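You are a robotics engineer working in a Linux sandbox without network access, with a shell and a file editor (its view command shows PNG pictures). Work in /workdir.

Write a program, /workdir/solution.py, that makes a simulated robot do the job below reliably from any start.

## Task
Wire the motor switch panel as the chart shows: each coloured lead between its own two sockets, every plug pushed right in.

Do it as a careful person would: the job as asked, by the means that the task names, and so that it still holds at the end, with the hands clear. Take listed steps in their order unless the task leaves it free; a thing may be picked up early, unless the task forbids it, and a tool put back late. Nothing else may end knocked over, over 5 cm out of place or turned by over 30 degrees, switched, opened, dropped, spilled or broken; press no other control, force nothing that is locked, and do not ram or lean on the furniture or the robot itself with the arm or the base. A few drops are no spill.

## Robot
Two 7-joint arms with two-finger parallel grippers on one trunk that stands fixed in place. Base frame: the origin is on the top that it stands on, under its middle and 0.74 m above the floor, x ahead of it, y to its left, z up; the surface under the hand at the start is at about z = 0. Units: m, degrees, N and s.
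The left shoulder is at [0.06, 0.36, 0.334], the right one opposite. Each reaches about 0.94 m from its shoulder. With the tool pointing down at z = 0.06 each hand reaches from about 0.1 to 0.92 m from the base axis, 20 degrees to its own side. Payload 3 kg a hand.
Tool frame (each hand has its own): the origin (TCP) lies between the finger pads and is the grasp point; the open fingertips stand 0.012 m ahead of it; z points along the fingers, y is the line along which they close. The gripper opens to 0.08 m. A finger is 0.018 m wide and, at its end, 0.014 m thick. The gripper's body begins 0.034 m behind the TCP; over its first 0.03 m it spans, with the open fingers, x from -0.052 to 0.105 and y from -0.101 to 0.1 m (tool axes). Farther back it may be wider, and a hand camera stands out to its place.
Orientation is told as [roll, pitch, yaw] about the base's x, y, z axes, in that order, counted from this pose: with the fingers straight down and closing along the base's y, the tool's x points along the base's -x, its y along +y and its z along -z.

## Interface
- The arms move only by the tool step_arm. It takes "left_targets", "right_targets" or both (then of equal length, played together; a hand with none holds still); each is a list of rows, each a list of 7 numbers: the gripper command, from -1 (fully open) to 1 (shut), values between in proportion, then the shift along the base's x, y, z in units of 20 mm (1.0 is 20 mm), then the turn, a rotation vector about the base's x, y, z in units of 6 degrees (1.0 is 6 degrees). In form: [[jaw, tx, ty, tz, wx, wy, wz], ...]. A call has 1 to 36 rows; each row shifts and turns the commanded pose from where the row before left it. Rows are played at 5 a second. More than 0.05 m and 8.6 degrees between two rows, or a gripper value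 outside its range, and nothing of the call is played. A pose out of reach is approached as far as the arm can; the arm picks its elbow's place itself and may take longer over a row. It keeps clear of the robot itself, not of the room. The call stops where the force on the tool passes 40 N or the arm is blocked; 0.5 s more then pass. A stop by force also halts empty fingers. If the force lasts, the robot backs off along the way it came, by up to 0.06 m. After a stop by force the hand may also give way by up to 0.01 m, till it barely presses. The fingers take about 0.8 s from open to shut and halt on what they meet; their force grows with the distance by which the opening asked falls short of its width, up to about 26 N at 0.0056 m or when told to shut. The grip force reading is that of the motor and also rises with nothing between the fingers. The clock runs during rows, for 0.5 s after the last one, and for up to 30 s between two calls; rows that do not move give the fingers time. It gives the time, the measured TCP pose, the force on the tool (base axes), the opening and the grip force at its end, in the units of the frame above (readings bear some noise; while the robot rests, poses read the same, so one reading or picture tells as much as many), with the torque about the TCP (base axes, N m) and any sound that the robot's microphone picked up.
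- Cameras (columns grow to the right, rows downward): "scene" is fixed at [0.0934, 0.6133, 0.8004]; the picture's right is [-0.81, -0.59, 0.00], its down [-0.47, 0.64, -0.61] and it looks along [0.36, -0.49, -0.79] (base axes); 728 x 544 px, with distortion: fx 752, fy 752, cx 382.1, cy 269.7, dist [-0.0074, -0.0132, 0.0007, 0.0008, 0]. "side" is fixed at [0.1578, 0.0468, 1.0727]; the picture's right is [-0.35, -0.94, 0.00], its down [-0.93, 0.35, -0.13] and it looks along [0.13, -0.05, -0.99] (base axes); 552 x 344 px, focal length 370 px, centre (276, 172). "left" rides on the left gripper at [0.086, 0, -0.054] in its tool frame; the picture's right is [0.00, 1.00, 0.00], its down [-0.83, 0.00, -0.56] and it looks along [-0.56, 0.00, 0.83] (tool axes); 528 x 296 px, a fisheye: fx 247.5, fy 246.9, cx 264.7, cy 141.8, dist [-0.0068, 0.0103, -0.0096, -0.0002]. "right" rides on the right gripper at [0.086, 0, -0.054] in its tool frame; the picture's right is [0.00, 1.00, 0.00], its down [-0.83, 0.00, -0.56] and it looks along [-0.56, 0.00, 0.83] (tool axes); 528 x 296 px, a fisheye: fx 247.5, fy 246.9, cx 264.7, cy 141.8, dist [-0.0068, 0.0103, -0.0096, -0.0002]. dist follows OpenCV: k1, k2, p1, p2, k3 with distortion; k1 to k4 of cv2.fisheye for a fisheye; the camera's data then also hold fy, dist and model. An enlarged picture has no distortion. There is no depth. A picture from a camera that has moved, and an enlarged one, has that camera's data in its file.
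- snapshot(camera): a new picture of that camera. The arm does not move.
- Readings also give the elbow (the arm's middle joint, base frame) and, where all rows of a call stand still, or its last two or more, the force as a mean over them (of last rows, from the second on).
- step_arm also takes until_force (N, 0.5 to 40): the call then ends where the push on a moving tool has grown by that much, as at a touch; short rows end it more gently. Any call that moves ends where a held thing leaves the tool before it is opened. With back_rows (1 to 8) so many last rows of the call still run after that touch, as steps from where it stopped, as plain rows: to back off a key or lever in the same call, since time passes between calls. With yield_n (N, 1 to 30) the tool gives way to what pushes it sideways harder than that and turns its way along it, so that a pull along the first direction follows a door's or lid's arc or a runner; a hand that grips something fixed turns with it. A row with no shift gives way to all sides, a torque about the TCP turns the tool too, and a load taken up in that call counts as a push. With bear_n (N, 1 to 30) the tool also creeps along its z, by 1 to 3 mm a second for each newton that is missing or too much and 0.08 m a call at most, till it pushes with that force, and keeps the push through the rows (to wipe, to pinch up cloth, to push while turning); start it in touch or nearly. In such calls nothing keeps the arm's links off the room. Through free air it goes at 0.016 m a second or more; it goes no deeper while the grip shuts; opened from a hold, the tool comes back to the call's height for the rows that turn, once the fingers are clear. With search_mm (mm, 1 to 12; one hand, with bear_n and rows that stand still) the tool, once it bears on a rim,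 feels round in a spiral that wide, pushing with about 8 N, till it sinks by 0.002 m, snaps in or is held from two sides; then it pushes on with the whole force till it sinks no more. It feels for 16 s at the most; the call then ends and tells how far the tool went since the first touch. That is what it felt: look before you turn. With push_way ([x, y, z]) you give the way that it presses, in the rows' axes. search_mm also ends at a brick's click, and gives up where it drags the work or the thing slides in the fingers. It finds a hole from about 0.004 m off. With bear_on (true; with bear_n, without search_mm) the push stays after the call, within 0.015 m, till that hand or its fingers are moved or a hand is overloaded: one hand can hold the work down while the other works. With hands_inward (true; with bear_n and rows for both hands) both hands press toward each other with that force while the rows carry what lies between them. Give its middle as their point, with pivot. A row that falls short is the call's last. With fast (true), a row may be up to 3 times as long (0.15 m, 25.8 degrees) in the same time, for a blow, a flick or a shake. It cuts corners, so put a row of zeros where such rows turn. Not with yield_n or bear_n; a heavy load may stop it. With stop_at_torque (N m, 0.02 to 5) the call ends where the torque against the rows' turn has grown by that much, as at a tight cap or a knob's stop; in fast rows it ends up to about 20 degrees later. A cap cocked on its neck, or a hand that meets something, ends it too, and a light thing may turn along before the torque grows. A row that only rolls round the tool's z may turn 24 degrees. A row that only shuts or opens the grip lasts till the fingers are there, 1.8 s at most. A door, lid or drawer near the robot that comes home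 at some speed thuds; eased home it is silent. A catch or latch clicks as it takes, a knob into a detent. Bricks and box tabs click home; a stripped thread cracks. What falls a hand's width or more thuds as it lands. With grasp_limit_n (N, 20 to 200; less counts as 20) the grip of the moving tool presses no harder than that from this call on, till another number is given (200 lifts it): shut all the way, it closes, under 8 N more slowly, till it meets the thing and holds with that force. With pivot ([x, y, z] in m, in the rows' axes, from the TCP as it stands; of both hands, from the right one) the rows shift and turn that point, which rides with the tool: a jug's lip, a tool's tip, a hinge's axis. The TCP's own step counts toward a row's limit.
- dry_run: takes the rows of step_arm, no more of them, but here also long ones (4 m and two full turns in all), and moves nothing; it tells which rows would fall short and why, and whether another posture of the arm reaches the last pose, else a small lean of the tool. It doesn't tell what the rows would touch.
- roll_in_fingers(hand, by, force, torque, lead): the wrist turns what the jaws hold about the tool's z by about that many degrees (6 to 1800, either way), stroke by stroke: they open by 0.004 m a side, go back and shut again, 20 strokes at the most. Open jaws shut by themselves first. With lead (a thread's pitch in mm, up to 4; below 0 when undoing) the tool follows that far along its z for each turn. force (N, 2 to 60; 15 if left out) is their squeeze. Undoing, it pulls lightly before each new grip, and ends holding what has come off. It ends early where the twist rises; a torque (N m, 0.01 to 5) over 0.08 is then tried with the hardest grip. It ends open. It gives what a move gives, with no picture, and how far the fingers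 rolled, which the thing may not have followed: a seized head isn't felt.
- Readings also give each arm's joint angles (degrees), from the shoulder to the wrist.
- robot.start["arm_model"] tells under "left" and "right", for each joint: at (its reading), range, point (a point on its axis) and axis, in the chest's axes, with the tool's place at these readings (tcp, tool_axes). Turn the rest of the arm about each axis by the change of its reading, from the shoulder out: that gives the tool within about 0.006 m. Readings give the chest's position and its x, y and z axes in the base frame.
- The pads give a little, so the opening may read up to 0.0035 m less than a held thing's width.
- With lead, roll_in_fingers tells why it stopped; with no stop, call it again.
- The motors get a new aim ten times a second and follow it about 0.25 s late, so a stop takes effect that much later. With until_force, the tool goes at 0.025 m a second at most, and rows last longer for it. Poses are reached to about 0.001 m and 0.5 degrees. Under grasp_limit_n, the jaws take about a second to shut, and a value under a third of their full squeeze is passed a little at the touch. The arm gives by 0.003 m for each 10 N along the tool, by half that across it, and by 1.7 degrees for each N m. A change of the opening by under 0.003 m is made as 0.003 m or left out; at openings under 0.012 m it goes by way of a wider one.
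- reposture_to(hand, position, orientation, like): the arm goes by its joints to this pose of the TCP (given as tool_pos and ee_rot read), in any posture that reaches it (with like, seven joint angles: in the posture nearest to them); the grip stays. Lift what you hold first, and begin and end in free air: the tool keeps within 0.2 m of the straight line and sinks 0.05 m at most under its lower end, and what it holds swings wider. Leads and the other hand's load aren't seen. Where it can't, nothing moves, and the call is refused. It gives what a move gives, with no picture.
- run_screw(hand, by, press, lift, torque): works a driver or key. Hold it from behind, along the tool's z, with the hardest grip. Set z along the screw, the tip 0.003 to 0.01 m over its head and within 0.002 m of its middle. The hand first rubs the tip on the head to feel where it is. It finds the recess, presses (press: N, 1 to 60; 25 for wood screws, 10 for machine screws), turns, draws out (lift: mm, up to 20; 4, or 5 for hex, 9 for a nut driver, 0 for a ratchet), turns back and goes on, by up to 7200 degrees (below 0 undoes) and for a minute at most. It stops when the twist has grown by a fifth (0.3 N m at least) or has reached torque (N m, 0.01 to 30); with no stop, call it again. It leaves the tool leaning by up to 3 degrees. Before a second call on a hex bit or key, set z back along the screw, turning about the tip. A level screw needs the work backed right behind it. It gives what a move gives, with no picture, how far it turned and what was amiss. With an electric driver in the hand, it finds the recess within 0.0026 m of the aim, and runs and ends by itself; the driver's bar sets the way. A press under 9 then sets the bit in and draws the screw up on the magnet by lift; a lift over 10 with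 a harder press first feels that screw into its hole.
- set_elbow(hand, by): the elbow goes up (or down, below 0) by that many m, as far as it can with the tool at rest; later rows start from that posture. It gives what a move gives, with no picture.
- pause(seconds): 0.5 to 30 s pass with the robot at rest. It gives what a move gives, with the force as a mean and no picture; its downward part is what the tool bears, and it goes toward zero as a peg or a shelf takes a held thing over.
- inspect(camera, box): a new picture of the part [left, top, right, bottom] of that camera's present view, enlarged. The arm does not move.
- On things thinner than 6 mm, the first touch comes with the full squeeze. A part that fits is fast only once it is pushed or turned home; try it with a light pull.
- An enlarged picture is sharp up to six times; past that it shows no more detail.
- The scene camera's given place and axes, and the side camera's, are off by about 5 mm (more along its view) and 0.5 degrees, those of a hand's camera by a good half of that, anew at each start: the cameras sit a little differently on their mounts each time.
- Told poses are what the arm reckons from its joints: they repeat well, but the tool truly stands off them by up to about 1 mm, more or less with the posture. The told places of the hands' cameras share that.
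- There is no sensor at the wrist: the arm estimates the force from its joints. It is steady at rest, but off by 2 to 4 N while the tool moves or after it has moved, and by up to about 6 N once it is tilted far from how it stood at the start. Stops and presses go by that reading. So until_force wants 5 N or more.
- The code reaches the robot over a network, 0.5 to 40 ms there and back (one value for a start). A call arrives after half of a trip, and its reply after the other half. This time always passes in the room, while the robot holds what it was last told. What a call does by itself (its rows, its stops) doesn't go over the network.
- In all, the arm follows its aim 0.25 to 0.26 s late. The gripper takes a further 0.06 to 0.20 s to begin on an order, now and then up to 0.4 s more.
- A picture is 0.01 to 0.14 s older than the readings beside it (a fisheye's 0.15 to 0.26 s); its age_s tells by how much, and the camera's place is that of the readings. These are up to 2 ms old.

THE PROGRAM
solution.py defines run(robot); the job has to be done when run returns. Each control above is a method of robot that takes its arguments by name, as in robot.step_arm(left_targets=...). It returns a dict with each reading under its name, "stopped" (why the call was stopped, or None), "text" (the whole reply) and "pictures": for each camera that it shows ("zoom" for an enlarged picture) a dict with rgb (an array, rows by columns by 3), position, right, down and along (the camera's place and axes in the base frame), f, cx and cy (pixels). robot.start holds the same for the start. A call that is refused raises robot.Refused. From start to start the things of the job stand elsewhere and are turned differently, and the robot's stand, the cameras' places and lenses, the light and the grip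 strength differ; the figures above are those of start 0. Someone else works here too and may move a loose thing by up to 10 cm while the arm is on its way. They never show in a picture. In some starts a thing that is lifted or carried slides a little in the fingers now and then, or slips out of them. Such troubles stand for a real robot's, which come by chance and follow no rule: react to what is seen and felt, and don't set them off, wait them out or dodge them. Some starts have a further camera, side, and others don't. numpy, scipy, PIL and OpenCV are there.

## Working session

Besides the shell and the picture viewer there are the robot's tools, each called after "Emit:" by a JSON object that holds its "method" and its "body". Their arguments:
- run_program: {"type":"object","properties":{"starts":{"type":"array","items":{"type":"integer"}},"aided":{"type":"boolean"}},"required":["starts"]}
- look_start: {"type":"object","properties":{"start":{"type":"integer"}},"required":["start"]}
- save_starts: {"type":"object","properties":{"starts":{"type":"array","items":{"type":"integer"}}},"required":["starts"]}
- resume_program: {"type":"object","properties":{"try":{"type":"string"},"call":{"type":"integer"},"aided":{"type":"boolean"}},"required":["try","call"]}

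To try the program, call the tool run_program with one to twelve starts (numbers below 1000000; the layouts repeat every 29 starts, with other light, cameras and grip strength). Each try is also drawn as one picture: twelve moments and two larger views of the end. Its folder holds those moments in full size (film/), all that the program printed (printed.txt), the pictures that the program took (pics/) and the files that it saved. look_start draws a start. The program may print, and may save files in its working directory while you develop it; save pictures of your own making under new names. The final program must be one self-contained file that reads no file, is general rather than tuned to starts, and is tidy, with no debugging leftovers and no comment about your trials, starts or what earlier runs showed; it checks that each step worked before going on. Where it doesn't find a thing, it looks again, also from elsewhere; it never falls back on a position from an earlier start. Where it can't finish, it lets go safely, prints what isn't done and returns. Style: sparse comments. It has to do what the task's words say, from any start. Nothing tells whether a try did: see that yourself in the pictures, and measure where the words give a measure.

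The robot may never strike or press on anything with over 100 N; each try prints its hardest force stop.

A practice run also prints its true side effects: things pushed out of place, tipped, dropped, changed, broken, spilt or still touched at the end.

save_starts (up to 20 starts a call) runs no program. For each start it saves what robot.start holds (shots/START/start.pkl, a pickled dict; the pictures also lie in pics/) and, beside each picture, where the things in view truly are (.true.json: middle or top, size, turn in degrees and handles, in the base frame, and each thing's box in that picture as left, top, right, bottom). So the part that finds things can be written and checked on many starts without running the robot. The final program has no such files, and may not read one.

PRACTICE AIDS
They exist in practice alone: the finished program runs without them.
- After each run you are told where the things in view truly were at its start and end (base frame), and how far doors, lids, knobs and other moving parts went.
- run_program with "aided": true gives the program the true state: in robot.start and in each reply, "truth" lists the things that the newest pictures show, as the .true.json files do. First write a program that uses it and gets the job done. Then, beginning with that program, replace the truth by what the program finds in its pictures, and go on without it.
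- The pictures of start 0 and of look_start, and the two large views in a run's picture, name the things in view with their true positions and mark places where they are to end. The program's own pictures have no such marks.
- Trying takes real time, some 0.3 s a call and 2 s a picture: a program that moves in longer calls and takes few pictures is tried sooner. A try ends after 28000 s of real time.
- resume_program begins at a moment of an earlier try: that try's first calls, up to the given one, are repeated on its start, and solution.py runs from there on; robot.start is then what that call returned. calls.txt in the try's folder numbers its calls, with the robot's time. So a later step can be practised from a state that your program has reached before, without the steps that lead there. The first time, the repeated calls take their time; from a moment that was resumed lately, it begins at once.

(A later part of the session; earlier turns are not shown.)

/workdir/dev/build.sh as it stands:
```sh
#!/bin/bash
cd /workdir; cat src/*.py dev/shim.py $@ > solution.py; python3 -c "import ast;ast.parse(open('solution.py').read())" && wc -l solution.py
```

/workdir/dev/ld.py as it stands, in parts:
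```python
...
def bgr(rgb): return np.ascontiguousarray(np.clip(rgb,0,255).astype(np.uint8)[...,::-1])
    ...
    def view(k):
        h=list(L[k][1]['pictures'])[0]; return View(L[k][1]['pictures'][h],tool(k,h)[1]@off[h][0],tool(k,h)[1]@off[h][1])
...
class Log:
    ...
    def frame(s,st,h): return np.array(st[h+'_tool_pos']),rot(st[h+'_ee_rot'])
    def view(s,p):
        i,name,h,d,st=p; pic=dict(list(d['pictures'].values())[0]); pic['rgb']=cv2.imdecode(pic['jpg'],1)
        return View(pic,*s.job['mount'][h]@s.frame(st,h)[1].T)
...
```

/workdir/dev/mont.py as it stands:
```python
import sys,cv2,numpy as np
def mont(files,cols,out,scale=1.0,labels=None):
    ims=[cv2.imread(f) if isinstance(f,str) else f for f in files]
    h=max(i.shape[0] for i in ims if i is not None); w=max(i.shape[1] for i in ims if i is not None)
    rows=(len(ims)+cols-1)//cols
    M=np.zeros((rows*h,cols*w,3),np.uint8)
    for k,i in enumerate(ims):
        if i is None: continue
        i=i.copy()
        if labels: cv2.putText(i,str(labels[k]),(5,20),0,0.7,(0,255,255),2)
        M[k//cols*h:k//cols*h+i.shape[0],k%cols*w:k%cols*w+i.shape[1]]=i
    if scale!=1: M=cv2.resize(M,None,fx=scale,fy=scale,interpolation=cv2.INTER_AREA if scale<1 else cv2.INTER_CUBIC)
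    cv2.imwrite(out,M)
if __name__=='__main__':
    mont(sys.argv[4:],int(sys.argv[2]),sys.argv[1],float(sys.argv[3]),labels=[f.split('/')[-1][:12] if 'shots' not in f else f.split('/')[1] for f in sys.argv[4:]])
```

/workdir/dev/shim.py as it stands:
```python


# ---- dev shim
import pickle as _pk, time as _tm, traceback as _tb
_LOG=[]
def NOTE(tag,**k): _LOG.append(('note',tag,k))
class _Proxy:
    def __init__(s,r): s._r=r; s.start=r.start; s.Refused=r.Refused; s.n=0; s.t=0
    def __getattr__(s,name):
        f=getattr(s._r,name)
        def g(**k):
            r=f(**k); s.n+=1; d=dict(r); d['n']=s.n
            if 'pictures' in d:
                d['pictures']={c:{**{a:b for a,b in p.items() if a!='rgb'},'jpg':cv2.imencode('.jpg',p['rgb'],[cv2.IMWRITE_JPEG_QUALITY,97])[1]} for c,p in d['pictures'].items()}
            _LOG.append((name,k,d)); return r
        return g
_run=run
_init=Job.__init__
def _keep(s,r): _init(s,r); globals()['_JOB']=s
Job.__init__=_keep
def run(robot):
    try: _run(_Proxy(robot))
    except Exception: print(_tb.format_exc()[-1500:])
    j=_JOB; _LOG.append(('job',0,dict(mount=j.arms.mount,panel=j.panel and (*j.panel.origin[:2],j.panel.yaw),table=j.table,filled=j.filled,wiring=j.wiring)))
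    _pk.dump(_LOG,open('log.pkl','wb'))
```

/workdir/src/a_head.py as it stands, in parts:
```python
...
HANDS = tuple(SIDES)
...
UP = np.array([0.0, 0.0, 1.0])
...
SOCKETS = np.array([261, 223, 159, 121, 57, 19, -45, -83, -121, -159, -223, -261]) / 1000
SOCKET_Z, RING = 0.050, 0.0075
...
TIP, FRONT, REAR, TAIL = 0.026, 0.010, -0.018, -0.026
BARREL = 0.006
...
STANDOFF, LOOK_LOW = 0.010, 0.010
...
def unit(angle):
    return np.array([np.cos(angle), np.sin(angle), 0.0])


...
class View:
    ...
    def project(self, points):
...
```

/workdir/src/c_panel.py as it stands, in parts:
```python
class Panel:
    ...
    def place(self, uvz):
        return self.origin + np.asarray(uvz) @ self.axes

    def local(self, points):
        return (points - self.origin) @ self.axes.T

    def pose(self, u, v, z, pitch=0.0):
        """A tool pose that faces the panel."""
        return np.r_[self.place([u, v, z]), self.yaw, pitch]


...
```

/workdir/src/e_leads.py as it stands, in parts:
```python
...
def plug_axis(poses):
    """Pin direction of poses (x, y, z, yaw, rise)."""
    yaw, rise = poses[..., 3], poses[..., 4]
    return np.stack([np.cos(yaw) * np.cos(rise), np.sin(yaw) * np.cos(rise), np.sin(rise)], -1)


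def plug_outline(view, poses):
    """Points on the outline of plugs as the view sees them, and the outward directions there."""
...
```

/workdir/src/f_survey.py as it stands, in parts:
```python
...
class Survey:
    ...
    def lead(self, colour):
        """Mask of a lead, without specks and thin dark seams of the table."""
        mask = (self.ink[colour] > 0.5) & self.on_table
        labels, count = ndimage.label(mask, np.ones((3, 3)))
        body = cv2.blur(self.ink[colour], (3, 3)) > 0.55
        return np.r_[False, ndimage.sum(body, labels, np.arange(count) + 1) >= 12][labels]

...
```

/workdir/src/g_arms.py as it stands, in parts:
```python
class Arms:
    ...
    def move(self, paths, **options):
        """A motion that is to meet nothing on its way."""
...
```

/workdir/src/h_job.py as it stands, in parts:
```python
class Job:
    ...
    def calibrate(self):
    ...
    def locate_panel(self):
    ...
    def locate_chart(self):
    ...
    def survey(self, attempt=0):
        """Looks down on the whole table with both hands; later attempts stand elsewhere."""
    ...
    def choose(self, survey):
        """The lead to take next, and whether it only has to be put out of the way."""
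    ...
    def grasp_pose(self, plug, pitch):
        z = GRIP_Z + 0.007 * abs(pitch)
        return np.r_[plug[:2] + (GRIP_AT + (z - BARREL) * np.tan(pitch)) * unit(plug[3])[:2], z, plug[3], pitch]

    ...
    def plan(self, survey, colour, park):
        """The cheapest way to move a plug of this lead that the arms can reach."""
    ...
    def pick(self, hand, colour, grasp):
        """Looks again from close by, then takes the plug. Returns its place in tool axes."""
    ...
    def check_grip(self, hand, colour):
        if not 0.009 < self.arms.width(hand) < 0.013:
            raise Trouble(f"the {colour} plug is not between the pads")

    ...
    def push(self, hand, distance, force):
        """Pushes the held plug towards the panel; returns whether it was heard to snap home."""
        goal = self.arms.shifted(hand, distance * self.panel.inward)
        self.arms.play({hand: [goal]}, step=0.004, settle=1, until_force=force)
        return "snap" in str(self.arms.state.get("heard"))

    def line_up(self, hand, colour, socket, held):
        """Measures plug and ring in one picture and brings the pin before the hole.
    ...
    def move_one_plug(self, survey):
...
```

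View /workdir/tmp/a.png

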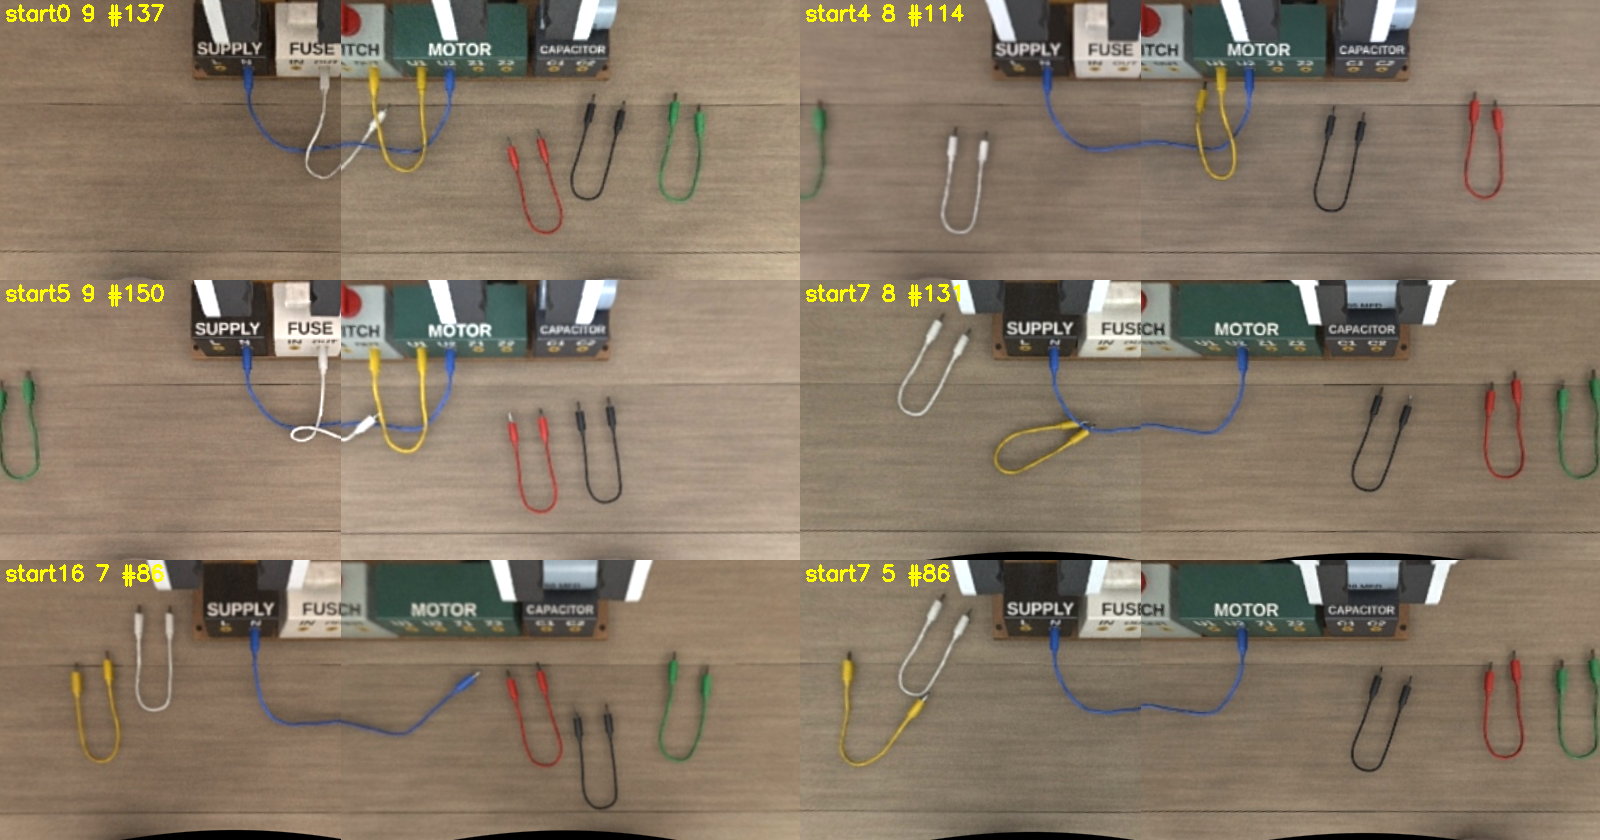

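```bash
cd /workdir; cat > dev/zooms.py <<'E'
# usage: zooms.py run:n ... (n = call number of the inspect, or all)
exec(open('/workdir/dev/ld.py').read())
def fits(run):
    G=Log(run); out=[]
    for i,(name,k,d) in enumerate(G.L):
        if name=='note' and k=='fit':
            p=[p for p in G.pics if p[0]<i and p[1]=='inspect'][-1]; out.append((G,p,d))
    return out
def draw(G,p,plug,ring=None):
    V=G.view(p); im=bgr(V.rgb*1.3); pts,_=plug_outline(V,plug[None])
    for q in V.project(pts[0]): cv2.circle(im,tuple(q.round().astype(int)),2,(255,0,255),-1)
    for q in V.project(plug[:3]+np.array([[TIP],[0.018]])*plug_axis(plug)): cv2.circle(im,tuple(q.round().astype(int)),2,(0,255,255),-1)
    if ring is not None:
        t=np.linspace(0,6.28,16)[:,None]
        for q in V.project(ring+RING*(np.cos(t)*G.panel.left+np.sin(t)*UP)): cv2.circle(im,tuple(q.round().astype(int)),1,(0,255,0),-1)
    return im
if __name__=='__main__':
    ims=[];lab=[]
    for arg in sys.argv[1:]:
        run,_,sel=arg.partition(':')
        for G,p,d in fits(run):
            if not sel or str(p[3]['n']) in sel.split(','): ims.append(draw(G,p,d['plug'],d['ring'])); lab.append(f"{run[4:]} #{p[3]['n']}")
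    mont(ims,3,'/workdir/tmp/a.png',1,lab)
E
python3 dev/zooms.py 012_start5:138,120,99 012_start7:59,77 012_start0:118,99,81 012_start4:58; cat > tmp/m.py <<'E'
exec(open('/workdir/dev/ld.py').read())
G=Log('012_start7')
for name,k,d in G.L:
    if name in('step_arm','dry_run') and 88<=d['n']<=103:
        print(d['n'],name,{a:len(b) for a,b in k.items() if 'targets' in a},d.get('time_s'),d.get('left_tool_pos'),d.get('left_ee_rot'),d.get('left_joint angles'),d.get('left_gripper_width'),[l for l in d['text'].split('\n') if ':' not in l[:22]][:3])
E
python3 tmp/m.py | cut -c1-520
```

```text
88 dry_run {'left_targets': 10, 'right_targets': 10} None None None None None ["left hand would fall short: row 6, 7, 8, 9, 10 (row 6: the arm would meet the robot's body; short by 0.31 m and 0.0 degrees; another posture of the arm reaches the last pose)"]
89 dry_run {'left_targets': 10, 'right_targets': 10} None None None None None ['every row is in reach']
90 step_arm {'left_targets': 13, 'right_targets': 13} 135.2 [0.3659, 0.5868, 0.1047] [0.2, 0.1, -0.9] [-132.2, -10.7, 102.1, 158.5, 28.8, 21.7, -57.8] 0.0199 ["left joints allow a turn about the tool's z of: [160.0, -200.0]", "right joints allow a turn about the tool's z of: [220.0, -210.0]"]
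92 step_arm {'left_targets': 4} 136.9 [0.3772, 0.5881, 0.0304] [0.1, 0.0, -1.8] [-156.0, -30.2, 133.8, 149.0, 67.8, 23.0, -86.0] 0.0199 ["left joints allow a turn about the tool's z of: [120.0, -210.0]"]
93 step_arm {'left_targets': 4} 138.2 [0.378, 0.5879, 0.0134] [0.1, 0.1, -1.8] [-152.7, -37.1, 132.0, 146.6, 77.0, 27.2, -91.5] 0.0199 ["left joints allow a turn about the tool's z of: [120.0, -210.0]"]
94 step_arm {'left_targets': 1} 139.1 [0.378, 0.5879, 0.0133] [0.1, 0.1, -1.8] [-152.7, -37.1, 132.1, 146.6, 77.0, 27.2, -91.5] 0.0106 ["left joints allow a turn about the tool's z of: [120.0, -210.0]"]
95 step_arm {'left_targets': 36} 146.3 [0.3937, 0.2687, 0.3306] [0.2, 0.0, 0.1] [-75.2, -98.8, 54.7, 145.4, 64.4, 116.7, -43.9] 0.0104 ["left hand out of reach, approached as far as the arm can: row 28 (row 28: the arm would meet the robot's body; short by 0.021 m and 0.0 degrees)", "left joints allow a turn about the tool's z of: [0.0, -160.0]"]
96 step_arm {'left_targets': 20} 147.0 [0.3937, 0.269, 0.3306] [0.2, 0.0, 0.1] [-75.2, -98.8, 54.7, 145.4, 64.4, 116.6, -44.0] 0.0104 ["left hand out of reach, approached as far as the arm can: row 1 (row 1: the arm would meet the robot's body; short by 0.019 m and 0.0 degrees)", "left joints allow a turn about the tool's z of: [0.0, -160.0]"]
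97 step_arm {'left_targets': 19} 147.7 [0.3937, 0.269, 0.3306] [0.2, 0.0, 0.1] [-75.2, -98.8, 54.7, 145.4, 64.4, 116.6, -44.0] 0.0104 ["left hand out of reach, approached as far as the arm can: row 1 (row 1: the arm would meet the robot's body; short by 0.017 m and 0.0 degrees)", "left joints allow a turn about the tool's z of: [0.0, -160.0]"]
98 step_arm {'left_targets': 4} 148.4 [0.3937, 0.269, 0.3306] [0.2, 0.0, 0.1] [-75.2, -98.8, 54.7, 145.4, 64.4, 116.6, -44.0] 0.0104 ["left hand out of reach, approached as far as the arm can: row 1 (row 1: the arm would meet the robot's body; short by 0.005 m and 0.0 degrees)", "left joints allow a turn about the tool's z of: [0.0, -160.0]"]
99 step_arm {'left_targets': 1} 149.3 [0.3937, 0.269, 0.3305] [0.2, 0.0, 0.1] [-75.2, -98.8, 54.7, 145.4, 64.4, 116.6, -44.0] 0.0205 ["left joints allow a turn about the tool's z of: [0.0, -160.0]"]
100 step_arm {'left_targets': 3} 150.4 [0.3938, 0.269, 0.3703] [0.1, 0.1, 0.2] [-71.3, -87.4, 51.3, 141.7, 56.2, 110.6, -40.0] 0.0205 ["left joints allow a turn about the tool's z of: [40.0, -160.0]"]
101 step_arm {'right_targets': 1} 151.1 [0.3938, 0.2691, 0.3704] [0.1, 0.1, 0.2] [-71.3, -87.4, 51.3, 141.8, 56.2, 110.6, -40.1] 0.0205 ["right joints allow a turn about the tool's z of: [220.0, -210.0]"]
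102 step_arm {'left_targets': 11, 'right_targets': 11} 153.8 [0.4932, 0.419, 0.6141] [0.1, 24.1, 0.3] [-120.0, -34.6, 75.9, 68.0, 21.5, 136.1, -37.8] 0.0205 ["left joints allow a turn about the tool's z of: [190.0, -200.0]", "right joints allow a turn about the tool's z of: [170.0, -210.0]"]
103 step_arm {'left_targets': 1} 154.5 [0.4934, 0.4187, 0.614] [0.2, 24.1, 0.2] [-120.0, -34.6, 76.0, 68.1, 21.5, 136.1, -37.8] 0.0205 ["left joints allow a turn about the tool's z of: [190.0, -200.0]"]
```

View /workdir/tmp/a.png

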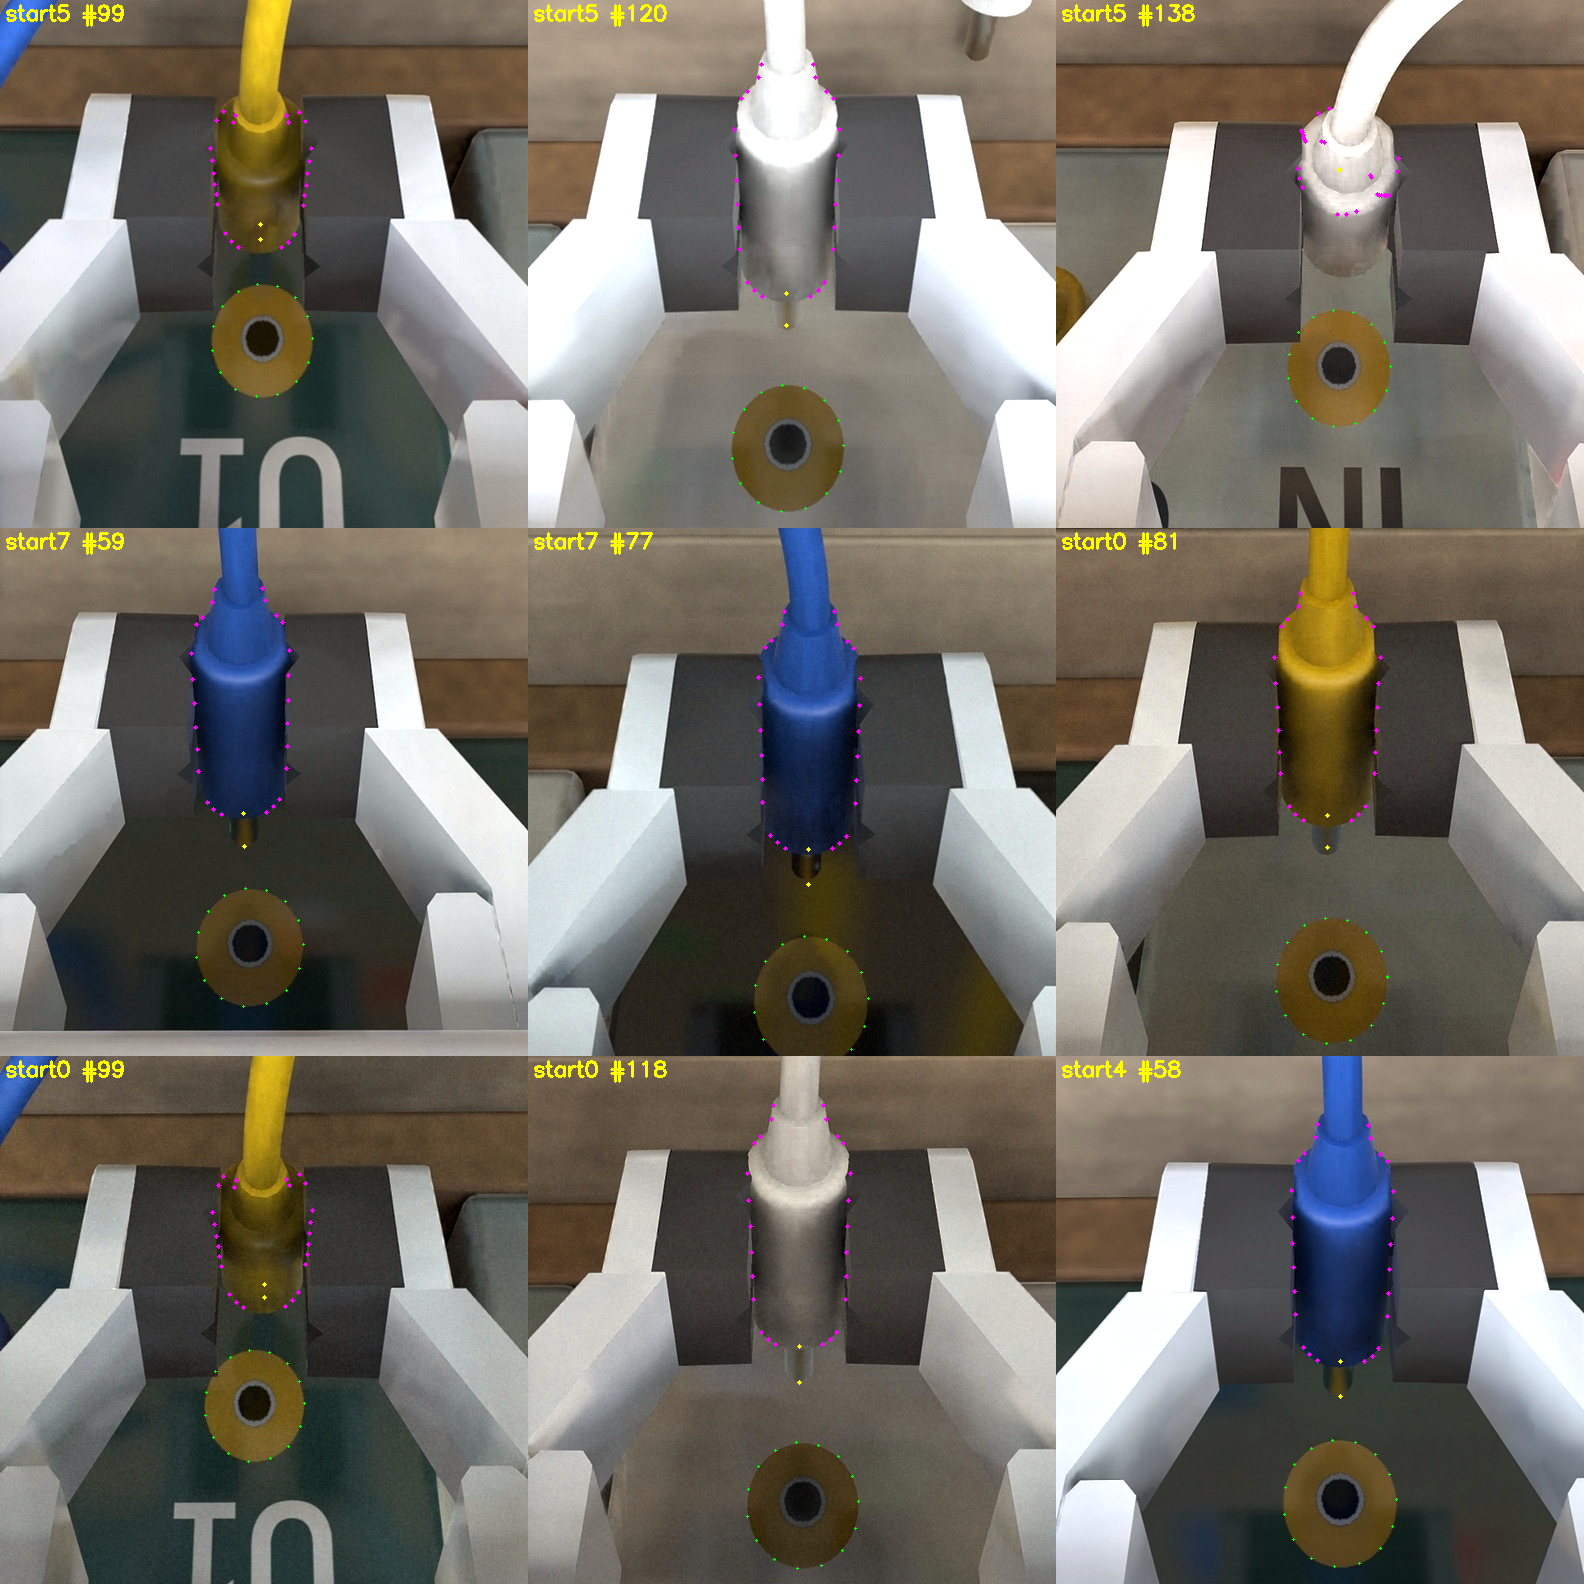

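```bash
cd /workdir; cat > tmp/m.py <<'E'
exec(open('/workdir/dev/ld.py').read())
import matplotlib
E
python3 -c "import matplotlib" ; cat > tmp/m.py <<'E'
exec(open('/workdir/dev/ld.py').read())
st=pickle.load(open('shots/0/start.pkl','rb')); 
for h in HANDS:
    m=st['arm_model'][h]; print(h,m if h=='left' else '')
for r,h in (('012_start7','left'),('012_start5','left'),('012_start5','right')):
  G=Log(r); last=None; print(r,h)
  for name,k,d in G.L:
    if name=='step_arm' and h+'_targets' in k and len(k[h+'_targets'])>6 and d['n']<100:
        q=np.array(d[h+'_joint angles'])
        if last is None or np.abs(q-last).max()>15: print(' ',d['n'],np.round(d[h+'_tool_pos'],2),np.round(d[h+'_ee_rot'][1:]),q.round().astype(int)); last=q
E
python3 tmp/m.py
```

```text
left {'at': [0.63, -12.05, 4.16, 137.28, 1.14, 54.76, 4.2], 'range': [[-164.0, 164.0], [-99.0, 99.0], [-164.0, 164.0], [6.0, 174.0], [-164.0, 164.0], [-33.0, 179.0], [-209.0, 119.0]], 'point': [[0.06, 0.36, 0.0], [0.06, 0.36, 0.0], [-0.006, 0.3607, 0.3091], [0.0744, 0.3539, 0.3263], [0.4346, 0.3266, 0.1719], [0.4346, 0.3266, 0.1719], [0.5223, 0.3203, 0.0649]], 'axis': [[0.0, 0.0, -1.0], [0.0109, 0.9999, 0.0], [0.2088, -0.0023, -0.978], [0.0818, 0.9965, 0.0151], [-0.8145, 0.0581, 0.5773], [0.0704, 0.9975, -0.001], [0.0004, 0.001, 1.0]], 'slides': [False, False, False, False, False, False, False], 'tcp': [0.5223, 0.3202, -0.0351], 'tool_axes': [[-1.0, -0.0029, 0.0004], [-0.0029, 1.0, -0.001], [-0.0004, -0.001, -1.0]]}
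right 
012_start7 left
  1 [0.37 0.24 0.27] [14.  0.] [  5 -26  14 152  11  68  11]
  7 [0.32 0.64 0.33] [-0. -0.] [-73 -32  24 148  14  63 -59]
  9 [0.36 0.31 0.3 ] [24.  0.] [-52 -46  54 146  28  92 -22]
  14 [0.32 0.64 0.33] [-0. -0.] [-73 -32  24 148  14  63 -59]
  23 [0.36 0.31 0.3 ] [24.  0.] [-52 -46  53 146  28  92 -22]
  27 [0.33 0.33 0.1 ] [0. 2.] [-51 -34  79 172  68  36 -36]
  32 [0.4  0.59 0.23] [0. 0.] [-71 -18  38 151  16  44 -45]
  33 [0.38 0.59 0.01] [0. 0.] [-60  23  14 151 -44   8  -2]
  36 [0.36 0.31 0.3 ] [24.  0.] [-50 -43  52 146  27  91 -20]
  40 [0.32 0.64 0.33] [0. 0.] [-70 -31  22 148  12  63 -57]
  49 [0.36 0.31 0.3 ] [24.  0.] [-50 -43  51 146  26  91 -20]
  53 [0.32 0.64 0.33] [ 0. -0.] [-70 -31  21 148  12  62 -57]
  67 [0.36 0.31 0.3 ] [24.  0.] [-50 -43  52 146  27  91 -20]
  71 [0.3  0.14 0.11] [0. 2.] [-32 -54  92 162  79  56  -8]
  76 [0.38 0.28 0.05] [-0.  0.] [-72 -52 108 158  90  48 -43]
  85 [0.36 0.31 0.3 ] [24.  0.] [-60 -54  59 145  34  98 -29]
  90 [0.37 0.59 0.1 ] [ 0. -1.] [-132  -11  102  158   29   22  -58]
  95 [0.39 0.27 0.33] [0. 0.] [-75 -99  55 145  64 117 -44]
012_start5 left
  7 [0.32 0.64 0.33] [-0.  0.] [-74 -32  25 148  15  63 -59]
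  9 [0.36 0.21 0.3 ] [24. -0.] [-49 -48  61 140  37  97 -13]
  13 [0.29 0.23 0.11] [0. 1.] [-28 -65  90 173  86  65 -19]
  18 [0.39 0.46 0.21] [-0. -0.] [-60 -34  48 162  35  48 -42]
  19 [0.38 0.46 0.01] [ 0. -0.] [-145  -26  145  155   78   15  -75]
  22 [0.36 0.21 0.3 ] [24. -0.] [-48 -47  61 140  36  96 -12]
  26 [0.27 0.03 0.1 ] [-0.  3.] [ 13   3  43 158  -7  19  66]
  31 [0.39 0.49 0.33] [-0. -0.] [-12 -35 -10 152  -6  62 -17]
  32 [0.38 0.52 0.01] [ 0. -0.] [-18  20  -2 158  26   2 -46]
  35 [0.36 0.21 0.3 ] [24. -0.] [ 17 -21   4 144  10  80  17]
  39 [0.32 0.64 0.33] [ 0. -0.] [ -9 -36 -35 147 -21  65 -30]
  53 [0.36 0.21 0.3 ] [24. -0.] [ 16 -21   6 143  11  80  17]
  57 [0.37 0.05 0.1 ] [ 0. -7.] [ 22   8  21 150  -7  22  43]
  62 [0.38 0.18 0.05] [-14.  -0.] [  14   16    4  152 -102    5  118]
  70 [0.36 0.21 0.3 ] [24. -0.] [ 10 -22  11 143  12  81  15]
  74 [0.37 0.46 0.1 ] [ 0. -7.] [ -5  -6 -14 169  -4  17 -23]
  79 [ 0.4  -0.02  0.29] [-0. -0.] [ 16  -4  31 129   3  54  46]
  80 [ 0.38 -0.02  0.05] [-0. -0.] [ 25  27  21 135 -26  22  68]
  89 [0.36 0.21 0.3 ] [24. -0.] [  1 -22  19 143  15  82  12]
  93 [0.32 0.64 0.33] [0. 0.] [-22 -32 -23 148 -13  63 -36]
012_start5 right
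  7 [ 0.41 -0.1   0.27] [-31.  -0.] [  1 -29  42 162  -7  17  50]
  9 [ 0.36 -0.29  0.3 ] [24. -0.] [ 10 -26   0 147   4  82   9]
  13 [ 0.32 -0.64  0.33] [0. 0.] [-11 -35 -33 147 -21  65 -30]
  22 [ 0.36 -0.29  0.3 ] [24. -0.] [ 10 -26   0 148   4  82   9]
  26 [ 0.32 -0.64  0.33] [0. 0.] [-10 -35 -34 147 -21  65 -30]
  35 [ 0.36 -0.29  0.3 ] [24. -0.] [  9 -26   1 148   5  82   8]
  39 [ 0.34 -0.16  0.1 ] [-0. -6.] [ 13  -4  24 167   5  17  37]
  44 [ 0.38 -0.12  0.05] [ 0. -0.] [ 14  16  17 154 -24  12  54]
  53 [ 0.36 -0.29  0.3 ] [24.  0.] [ -2 -26  11 147   8  83   5]
  57 [ 0.32 -0.64  0.33] [0. 0.] [-21 -32 -24 148 -14  63 -36]
  70 [ 0.36 -0.29  0.3 ] [24.  0.] [ -1 -26  11 147   8  83   5]
  74 [ 0.32 -0.64  0.33] [-0.  0.] [-21 -32 -25 148 -14  63 -35]
  89 [ 0.36 -0.29  0.3 ] [24. -0.] [  0 -26  10 147   8  83   5]
  93 [ 0.34 -0.07  0.1 ] [ -0. -30.] [ -1   6  45 155 -13  21  86]
  98 [ 0.38 -0.09  0.05] [-14.  -0.] [ 70  20 -32 153 -42  -2  83]Traceback (most recent call last):
  File "<string>", line 1, in <module>
    import matplotlib
ModuleNotFoundError: No module named 'matplotlib'
```

```bash
cd /workdir; cat > dev/x2.py <<'E'

def _run(robot):
    j=Job(robot); j.calibrate(); j.locate_panel(); j.locate_chart(); a=j.arms; P=j.panel
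    while True:
        sv=j.survey(); colour,park=j.choose(sv)
        if colour=='yellow' and not park: break
        j.move_one_plug(sv)
    hand,plug,grasp,goal,socket=j.plan(sv,colour,False)
    mass=P.place(sv.grid[sv.lead(colour)])-plug[:3]; side=1 if (mass@unit(plug[3]+np.pi/2)).sum()>0 else -1
    mid=j.pick(hand,colour,grasp); held=np.array([mid,unit(a.aim[hand][3])@a.frame(hand)[1]]); pitch=grasp[4]
    def tr(tag):
        r=robot.snapshot(camera=hand); T=[t for t in r['truth'] if t['name']=='yellow plug']; p=a.frame(hand)[0]
        T=[t for t in T if np.linalg.norm(t['centre']-p)>0.018]
        NOTE('x',tag=tag,side=side,tcp=P.local(p),B=[(P.local(np.array(t['centre'])),t['yaw']+90,t['tilt']) for t in T])
    V={0:[(-.025,0,.33),(-.025,0,.255),(-.145,0,.16),(-.115,0,.08)],
       2:[(.0,0,.33),(.0,0,.255),(-.10,0,.16),(-.075,0,.08)],
       3:[(-.025,.04,.33),(-.025,.04,.255),(-.125,0,.16),(-.095,0,.08)],
       4:[(.0,.04,.33),(.0,.04,.255),(-.09,0.01,.16),(-.065,0,.08)],
       5:[(-.045,0,.33),(-.045,0,.08)],
       6:[(.0,.02,.33),(.0,.02,.255),(-.05,0.02,.19),(-.10,0,.06)]}
    first=True
    for sock in ((6,4) if side>0 else (5,3)):
        v=SOCKETS[sock]; aligned=None
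        for name,pts in V.items():
            at=lambda u,dv,z:P.pose(u,v+side*dv,z,pitch)
            a.move({hand:[np.r_[a.aim[hand][:2],0.2,a.aim[hand][3:]],P.pose(-0.05,v+0.1,0.33,pitch),at(*pts[0])]},step=0.03,settle=6)
            goal=j.grasp_pose(P.pose(-TIP-STANDOFF,v,BARREL),pitch); goal[2]+=SOCKET_Z-BARREL-LOOK_LOW
            if first or name==4 and sock>4:
                tr('hang')
                for q in pts[1:]: a.move({hand:[at(*q)]},step=0.025); tr('way')
                a.move({hand:[goal]},step=0.025); first=False
            else: a.move({hand:[at(*q) for q in pts[1:]]+[goal]},step=0.025)
            if aligned is None: j.line_up(hand,colour,sock,held); aligned=a.aim[hand]
            else: a.move({hand:[aligned]},step=0.01,settle=1)
            j.push(hand,0.016,13); tr(f'V{name} s{sock}')
            a.move({hand:[aligned-np.r_[0.012*P.inward,0,0]]},step=0.01)
            j.check_grip(hand,colour)
E
sed -i 's/^def NOTE(tag,\*\*k): _LOG.append((.note.,tag,k))/def NOTE(_t,**k): _LOG.append(("note",_t,k))/' dev/shim.py; dev/build.sh dev/x2.py
```

```text
994 solution.py
```

Emit:
{"method": "run_program", "body": {"starts": [0,4,5,1,2], "aided": true}}

```text
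start 0: the program ran to its end; ended at 271 s after 169 calls; force stops 0; side effects: rail yellow a is still touched; picture: runs/013_start0/film.png
truly, at the start (base frame, m): yellow link lead middle [0.267, 0.234, 0.003]; yellow plug middle [0.35, 0.254, 0.006], turned -92.0 degrees; yellow plug middle [0.348, 0.208, 0.006], turned -92.0 degrees; green link lead middle [0.247, 0.145, 0.003]; green plug middle [0.332, 0.151, 0.006], turned -102.0 degrees; green plug middle [0.323, 0.106, 0.006], turned -101.0 degrees; blue link lead middle [0.26, -0.023, 0.003]; blue plug middle [0.379, 0.068, 0.006], turned -99.0 degrees; blue plug middle [0.345, -0.145, 0.006], turned -99.0 degrees; red link lead middle [0.246, -0.251, 0.003]; red plug middle [0.32, -0.208, 0.006], turned -75.0 degrees; red plug middle [0.332, -0.252, 0.006], turned -75.0 degrees; black link lead middle [0.299, -0.327, 0.003]; black plug middle [0.385, -0.325, 0.006], turned -103.0 degrees; black plug middle [0.374, -0.369, 0.006], turned -103.0 degrees; white link lead middle [0.304, 0.38, 0.003]
truly, at the end (base frame, m): yellow link lead middle [0.298, 0.069, 0.021]; yellow plug middle [0.384, 0.08, 0.052], turned -88.0 degrees; yellow plug middle [0.369, 0.033, 0.006], turned -98.0 degrees; green link lead middle [0.299, -0.469, 0.004]; green plug middle [0.387, -0.452, 0.007], turned -94.0 degrees; green plug middle [0.374, -0.489, 0.006], turned -82.0 degrees; blue link lead middle [0.348, 0.027, 0.02]; blue plug middle [0.42, 0.182, 0.05], turned -90.0 degrees; blue plug middle [0.42, -0.124, 0.05], turned -90.0 degrees; red link lead middle [0.246, -0.251, 0.003]; red plug middle [0.32, -0.208, 0.006], turned -75.0 degrees; red plug middle [0.332, -0.252, 0.006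], turned -75.0 degrees; black link lead middle [0.299, -0.327, 0.003]; black plug middle [0.385, -0.325, 0.006], turned -103.0 degrees; black plug middle [0.374, -0.369, 0.006], turned -103.0 degrees; white link lead middle [0.304, 0.382, 0.003]

start 4: the program ran to its end; ended at 293 s after 182 calls; force stops 0; side effects: rail yellow a is still touched; picture: runs/013_start4/film.png
truly, at the start (base frame, m): yellow link lead middle [0.214, 0.219, 0.003]; yellow plug middle [0.299, 0.223, 0.006], turned -102.0 degrees; yellow plug middle [0.29, 0.178, 0.006], turned -102.0 degrees; green link lead middle [0.292, 0.142, 0.003]; green plug middle [0.368, 0.181, 0.006], turned -78.0 degrees; green plug middle [0.377, 0.136, 0.006], turned -78.0 degrees; blue link lead middle [0.255, -0.051, 0.003]; blue plug middle [0.344, 0.068, 0.006], turned -84.0 degrees; blue plug middle [0.369, -0.146, 0.006], turned -84.0 degrees; red link lead middle [0.198, -0.109, 0.004]; red plug middle [0.279, -0.08, 0.006], turned -86.0 degrees; red plug middle [0.281, -0.126, 0.006], turned -85.0 degrees; black link lead middle [0.282, -0.241, 0.003]; black plug middle [0.367, -0.236, 0.006], turned -102.0 degrees; black plug middle [0.358, -0.281, 0.006], turned -101.0 degrees; white link lead middle [0.249, 0.319, 0.003]
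truly, at the end (base frame, m): yellow link lead middle [0.297, 0.07, 0.025]; yellow plug middle [0.384, 0.08, 0.054], turned -88.0 degrees; yellow plug middle [0.368, 0.038, 0.006], turned -94.0 degrees; green link lead middle [0.302, 0.561, 0.003]; green plug middle [0.389, 0.58, 0.006], turned -92.0 degrees; green plug middle [0.378, 0.545, 0.006], turned -79.0 degrees; blue link lead middle [0.347, 0.027, 0.019]; blue plug middle [0.42, 0.182, 0.05], turned -90.0 degrees; blue plug middle [0.42, -0.124, 0.05], turned -90.0 degrees; red link lead middle [0.273, -0.454, 0.003]; red plug middle [0.388, -0.451, 0.006], turned -97.0 degrees; red plug middle [0.237, -0.56, 0.006], turned 180.0 degrees; black link lead middle [0.282, -0.241, 0.003]; black plug middle [0.367, -0.236, 0.006], turned -102.0 degrees; black plug middle [0.358, -0.281, 0.006], turned -101.0 degrees; white link lead middle [0.249, 0.316, 0.003]

start 5: the program ran to its end; ended at 274 s after 170 calls; force stops 0; side effects: rail yellow a is still touched; picture: runs/013_start5/film.png
truly, at the start (base frame, m): yellow link lead middle [0.222, 0.203, 0.003]; yellow plug middle [0.304, 0.227, 0.006], turned -89.0 degrees; yellow plug middle [0.305, 0.181, 0.006], turned -89.0 degrees; green link lead middle [0.202, 0.053, 0.003]; green plug middle [0.283, 0.08, 0.006], turned -86.0 degrees; green plug middle [0.286, 0.034, 0.006], turned -86.0 degrees; blue link lead middle [0.272, -0.044, 0.003]; blue plug middle [0.386, 0.051, 0.006], turned -97.0 degrees; blue plug middle [0.361, -0.163, 0.006], turned -97.0 degrees; red link lead middle [0.249, -0.244, 0.003]; red plug middle [0.326, -0.207, 0.006], turned -81.0 degrees; red plug middle [0.334, -0.253, 0.006],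 turned -81.0 degrees; black link lead middle [0.265, -0.343, 0.003]; black plug middle [0.343, -0.309, 0.006], turned -82.0 degrees; black plug middle [0.35, -0.355, 0.006], turned -82.0 degrees; white link lead middle [0.245, 0.341, 0.003]
truly, at the end (base frame, m): yellow link lead middle [0.306, 0.062, 0.021]; yellow plug middle [0.386, 0.08, 0.053], turned -90.0 degrees; yellow plug middle [0.384, 0.028, 0.007], turned -95.0 degrees; green link lead middle [0.294, -0.499, 0.003]; green plug middle [0.362, -0.454, 0.006], turned -80.0 degrees; green plug middle [0.386, -0.515, 0.006], turned -84.0 degrees; blue link lead middle [0.345, 0.029, 0.023]; blue plug middle [0.42, 0.182, 0.05], turned -90.0 degrees; blue plug middle [0.42, -0.124, 0.05], turned -90.0 degrees; red link lead middle [0.249, -0.244, 0.003]; red plug middle [0.326, -0.207, 0.006], turned -81.0 degrees; red plug middle [0.334, -0.253, 0.006], turned -81.0 degrees; black link lead middle [0.265, -0.343, 0.003]; black plug middle [0.343, -0.309, 0.006], turned -82.0 degrees; black plug middle [0.35, -0.355, 0.006], turned -82.0 degrees; white link lead middle [0.245, 0.339, 0.003]

start 1: the program ran to its end; ended at 13 s after 51 calls; force stops 0; side effects: none; picture: runs/013_start1/film.png
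truly, at the start (base frame, m): yellow link lead middle [0.217, 0.243, 0.003]; yellow plug middle [0.302, 0.249, 0.006], turned -101.0 degrees; yellow plug middle [0.293, 0.204, 0.006], turned -101.0 degrees; green link lead middle [0.161, 0.089, 0.003]; green plug middle [0.229, 0.141, 0.006], turned -68.0 degrees; green plug middle [0.247, 0.099, 0.006], turned -68.0 degrees; blue link lead middle [0.181, -0.048, 0.003]; blue plug middle [0.295, 0.047, 0.006], turned -96.0 degrees; blue plug middle [0.271, -0.166, 0.006], turned -96.0 degrees; red link lead middle [0.223, -0.245, 0.003]; red plug middle [0.303, -0.213, 0.006], turned -84.0 degrees; red plug middle [0.308, -0.258, 0.006], turned -83.0 degrees; black link lead middle [0.225, -0.326, 0.003]; black plug middle [0.31, -0.314, 0.006], turned -98.0 degrees; black plug middle [0.304, -0.36, 0.006], turned -98.0 degrees; white link lead middle [0.245, 0.338, 0.003]
truly, at the end (base frame, m): yellow link lead middle [0.217, 0.243, 0.003]; yellow plug middle [0.302, 0.249, 0.006], turned -101.0 degrees; yellow plug middle [0.293, 0.204, 0.006], turned -101.0 degrees; green link lead middle [0.161, 0.089, 0.003]; green plug middle [0.229, 0.141, 0.006], turned -68.0 degrees; green plug middle [0.247, 0.099, 0.006], turned -68.0 degrees; blue link lead middle [0.181, -0.048, 0.003]; blue plug middle [0.295, 0.047, 0.006], turned -96.0 degrees; blue plug middle [0.271, -0.166, 0.006], turned -96.0 degrees; red link lead middle [0.223, -0.245, 0.003]; red plug middle [0.303, -0.213, 0.006], turned -84.0 degrees; red plug middle [0.308, -0.258, 0.006], turned -83.0 degrees; black link lead middle [0.225, -0.326, 0.003]; black plug middle [0.31, -0.314, 0.006], turned -98.0 degrees; black plug middle [0.304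, -0.36, 0.006], turned -98.0 degrees; white link lead middle [0.245, 0.338, 0.003]
Traceback (most recent call last):
  File "solution.py", line 954, in run
    try: _run(_Proxy(robot))
         ~~~~^^^^^^^^^^^^^^^
  File "solution.py", line 964, in _run
    j.move_one_plug(sv)
    ~~~~~~~~~~~~~~~^^^^
  File "solution.py", line 894, in move_one_plug
    hand, plug, grasp, goal, socket = self.plan(survey, colour, park)
                                      ~~~~~~~~~^^^^^^^^^^^^^^^^^^^^^^
  File "solution.py", line 778, in plan
    raise Trouble(f"no plug of the {colour} lead is in sight and in reach")
<run_path>.Trouble: no plug of the yellow lead is in sight and in reach

start 2: the program ran to its end; ended at 56 s after 32 calls; force stops 1, the hardest at 40 N; side effects: rail green a is still touched; rail green b is still touched; picture: runs/013_start2/film.png
truly, at the start (base frame, m): yellow link lead middle [0.229, 0.11, 0.003]; yellow plug middle [0.31, 0.14, 0.006], turned -85.0 degrees; yellow plug middle [0.314, 0.094, 0.006], turned -85.0 degrees; green link lead middle [0.288, 0.048, 0.003]; green plug middle [0.373, 0.061, 0.006], turned -96.0 degrees; green plug middle [0.367, 0.015, 0.006], turned -96.0 degrees; blue link lead middle [0.242, -0.149, 0.003]; blue plug middle [0.331, -0.03, 0.006], turned -83.0 degrees; blue plug middle [0.358, -0.243, 0.006], turned -83.0 degrees; red link lead middle [0.245, -0.327, 0.003]; red plug middle [0.329, -0.31, 0.006], turned -94.0 degrees; red plug middle [0.325, -0.356, 0.006], turned -94.0 degrees; black link lead middle [0.219, -0.408, 0.003]; black plug middle [0.304, -0.393, 0.006], turned -95.0 degrees; black plug middle [0.3, -0.438, 0.006], turned -95.0 degrees; white link lead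 middle [0.392, 0.273, 0.003]
truly, at the end (base frame, m): yellow link lead middle [0.299, 0.347, 0.004]; yellow plug middle [0.393, 0.36, 0.006], turned -96.0 degrees; yellow plug middle [0.366, 0.305, 0.006], turned -96.0 degrees; green link lead middle [0.303, 0.434, 0.007]; green plug middle [0.375, 0.442, 0.005], turned -106.0 degrees; green plug middle [0.393, 0.423, 0.016], turned -90.0 degrees; blue link lead middle [0.242, -0.149, 0.003]; blue plug middle [0.331, -0.03, 0.006], turned -83.0 degrees; blue plug middle [0.358, -0.243, 0.006], turned -83.0 degrees; red link lead middle [0.245, -0.327, 0.003]; red plug middle [0.329, -0.31, 0.006], turned -94.0 degrees; red plug middle [0.325, -0.356, 0.006], turned -94.0 degrees; black link lead middle [0.219, -0.408, 0.003]; black plug middle [0.304, -0.393, 0.006], turned -95.0 degrees; black plug middle [0.3, -0.438, 0.006], turned -95.0 degrees; white link lead middle [0.391, 0.272, 0.003]
Traceback (most recent call last):
  File "solution.py", line 954, in run
    try: _run(_Proxy(robot))
         ~~~~^^^^^^^^^^^^^^^
  File "solution.py", line 964, in _run
    j.move_one_plug(sv)
    ~~~~~~~~~~~~~~~^^^^
  File "solution.py", line 900, in move_one_plug
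    self.arms.move({hand: path}, step=0.025, settle=0 if park else 2)
    ~~~~~~~~~~~~~~^^^^^^^^^^^^^^^^^^^^^^^^^^^^^^^^^^^^^^^^^^^^^^^^^^^
  File "solution.py", line 544, in move
    raise Trouble(f"a motion was stopped: {stopped}")
<run_path>.Trouble: a motion was stopped: stopped in row 18 (left hand): the force on the tool passed its limit at 40 N (the readings are from after the stop); the commanded pose is now the measured one
```

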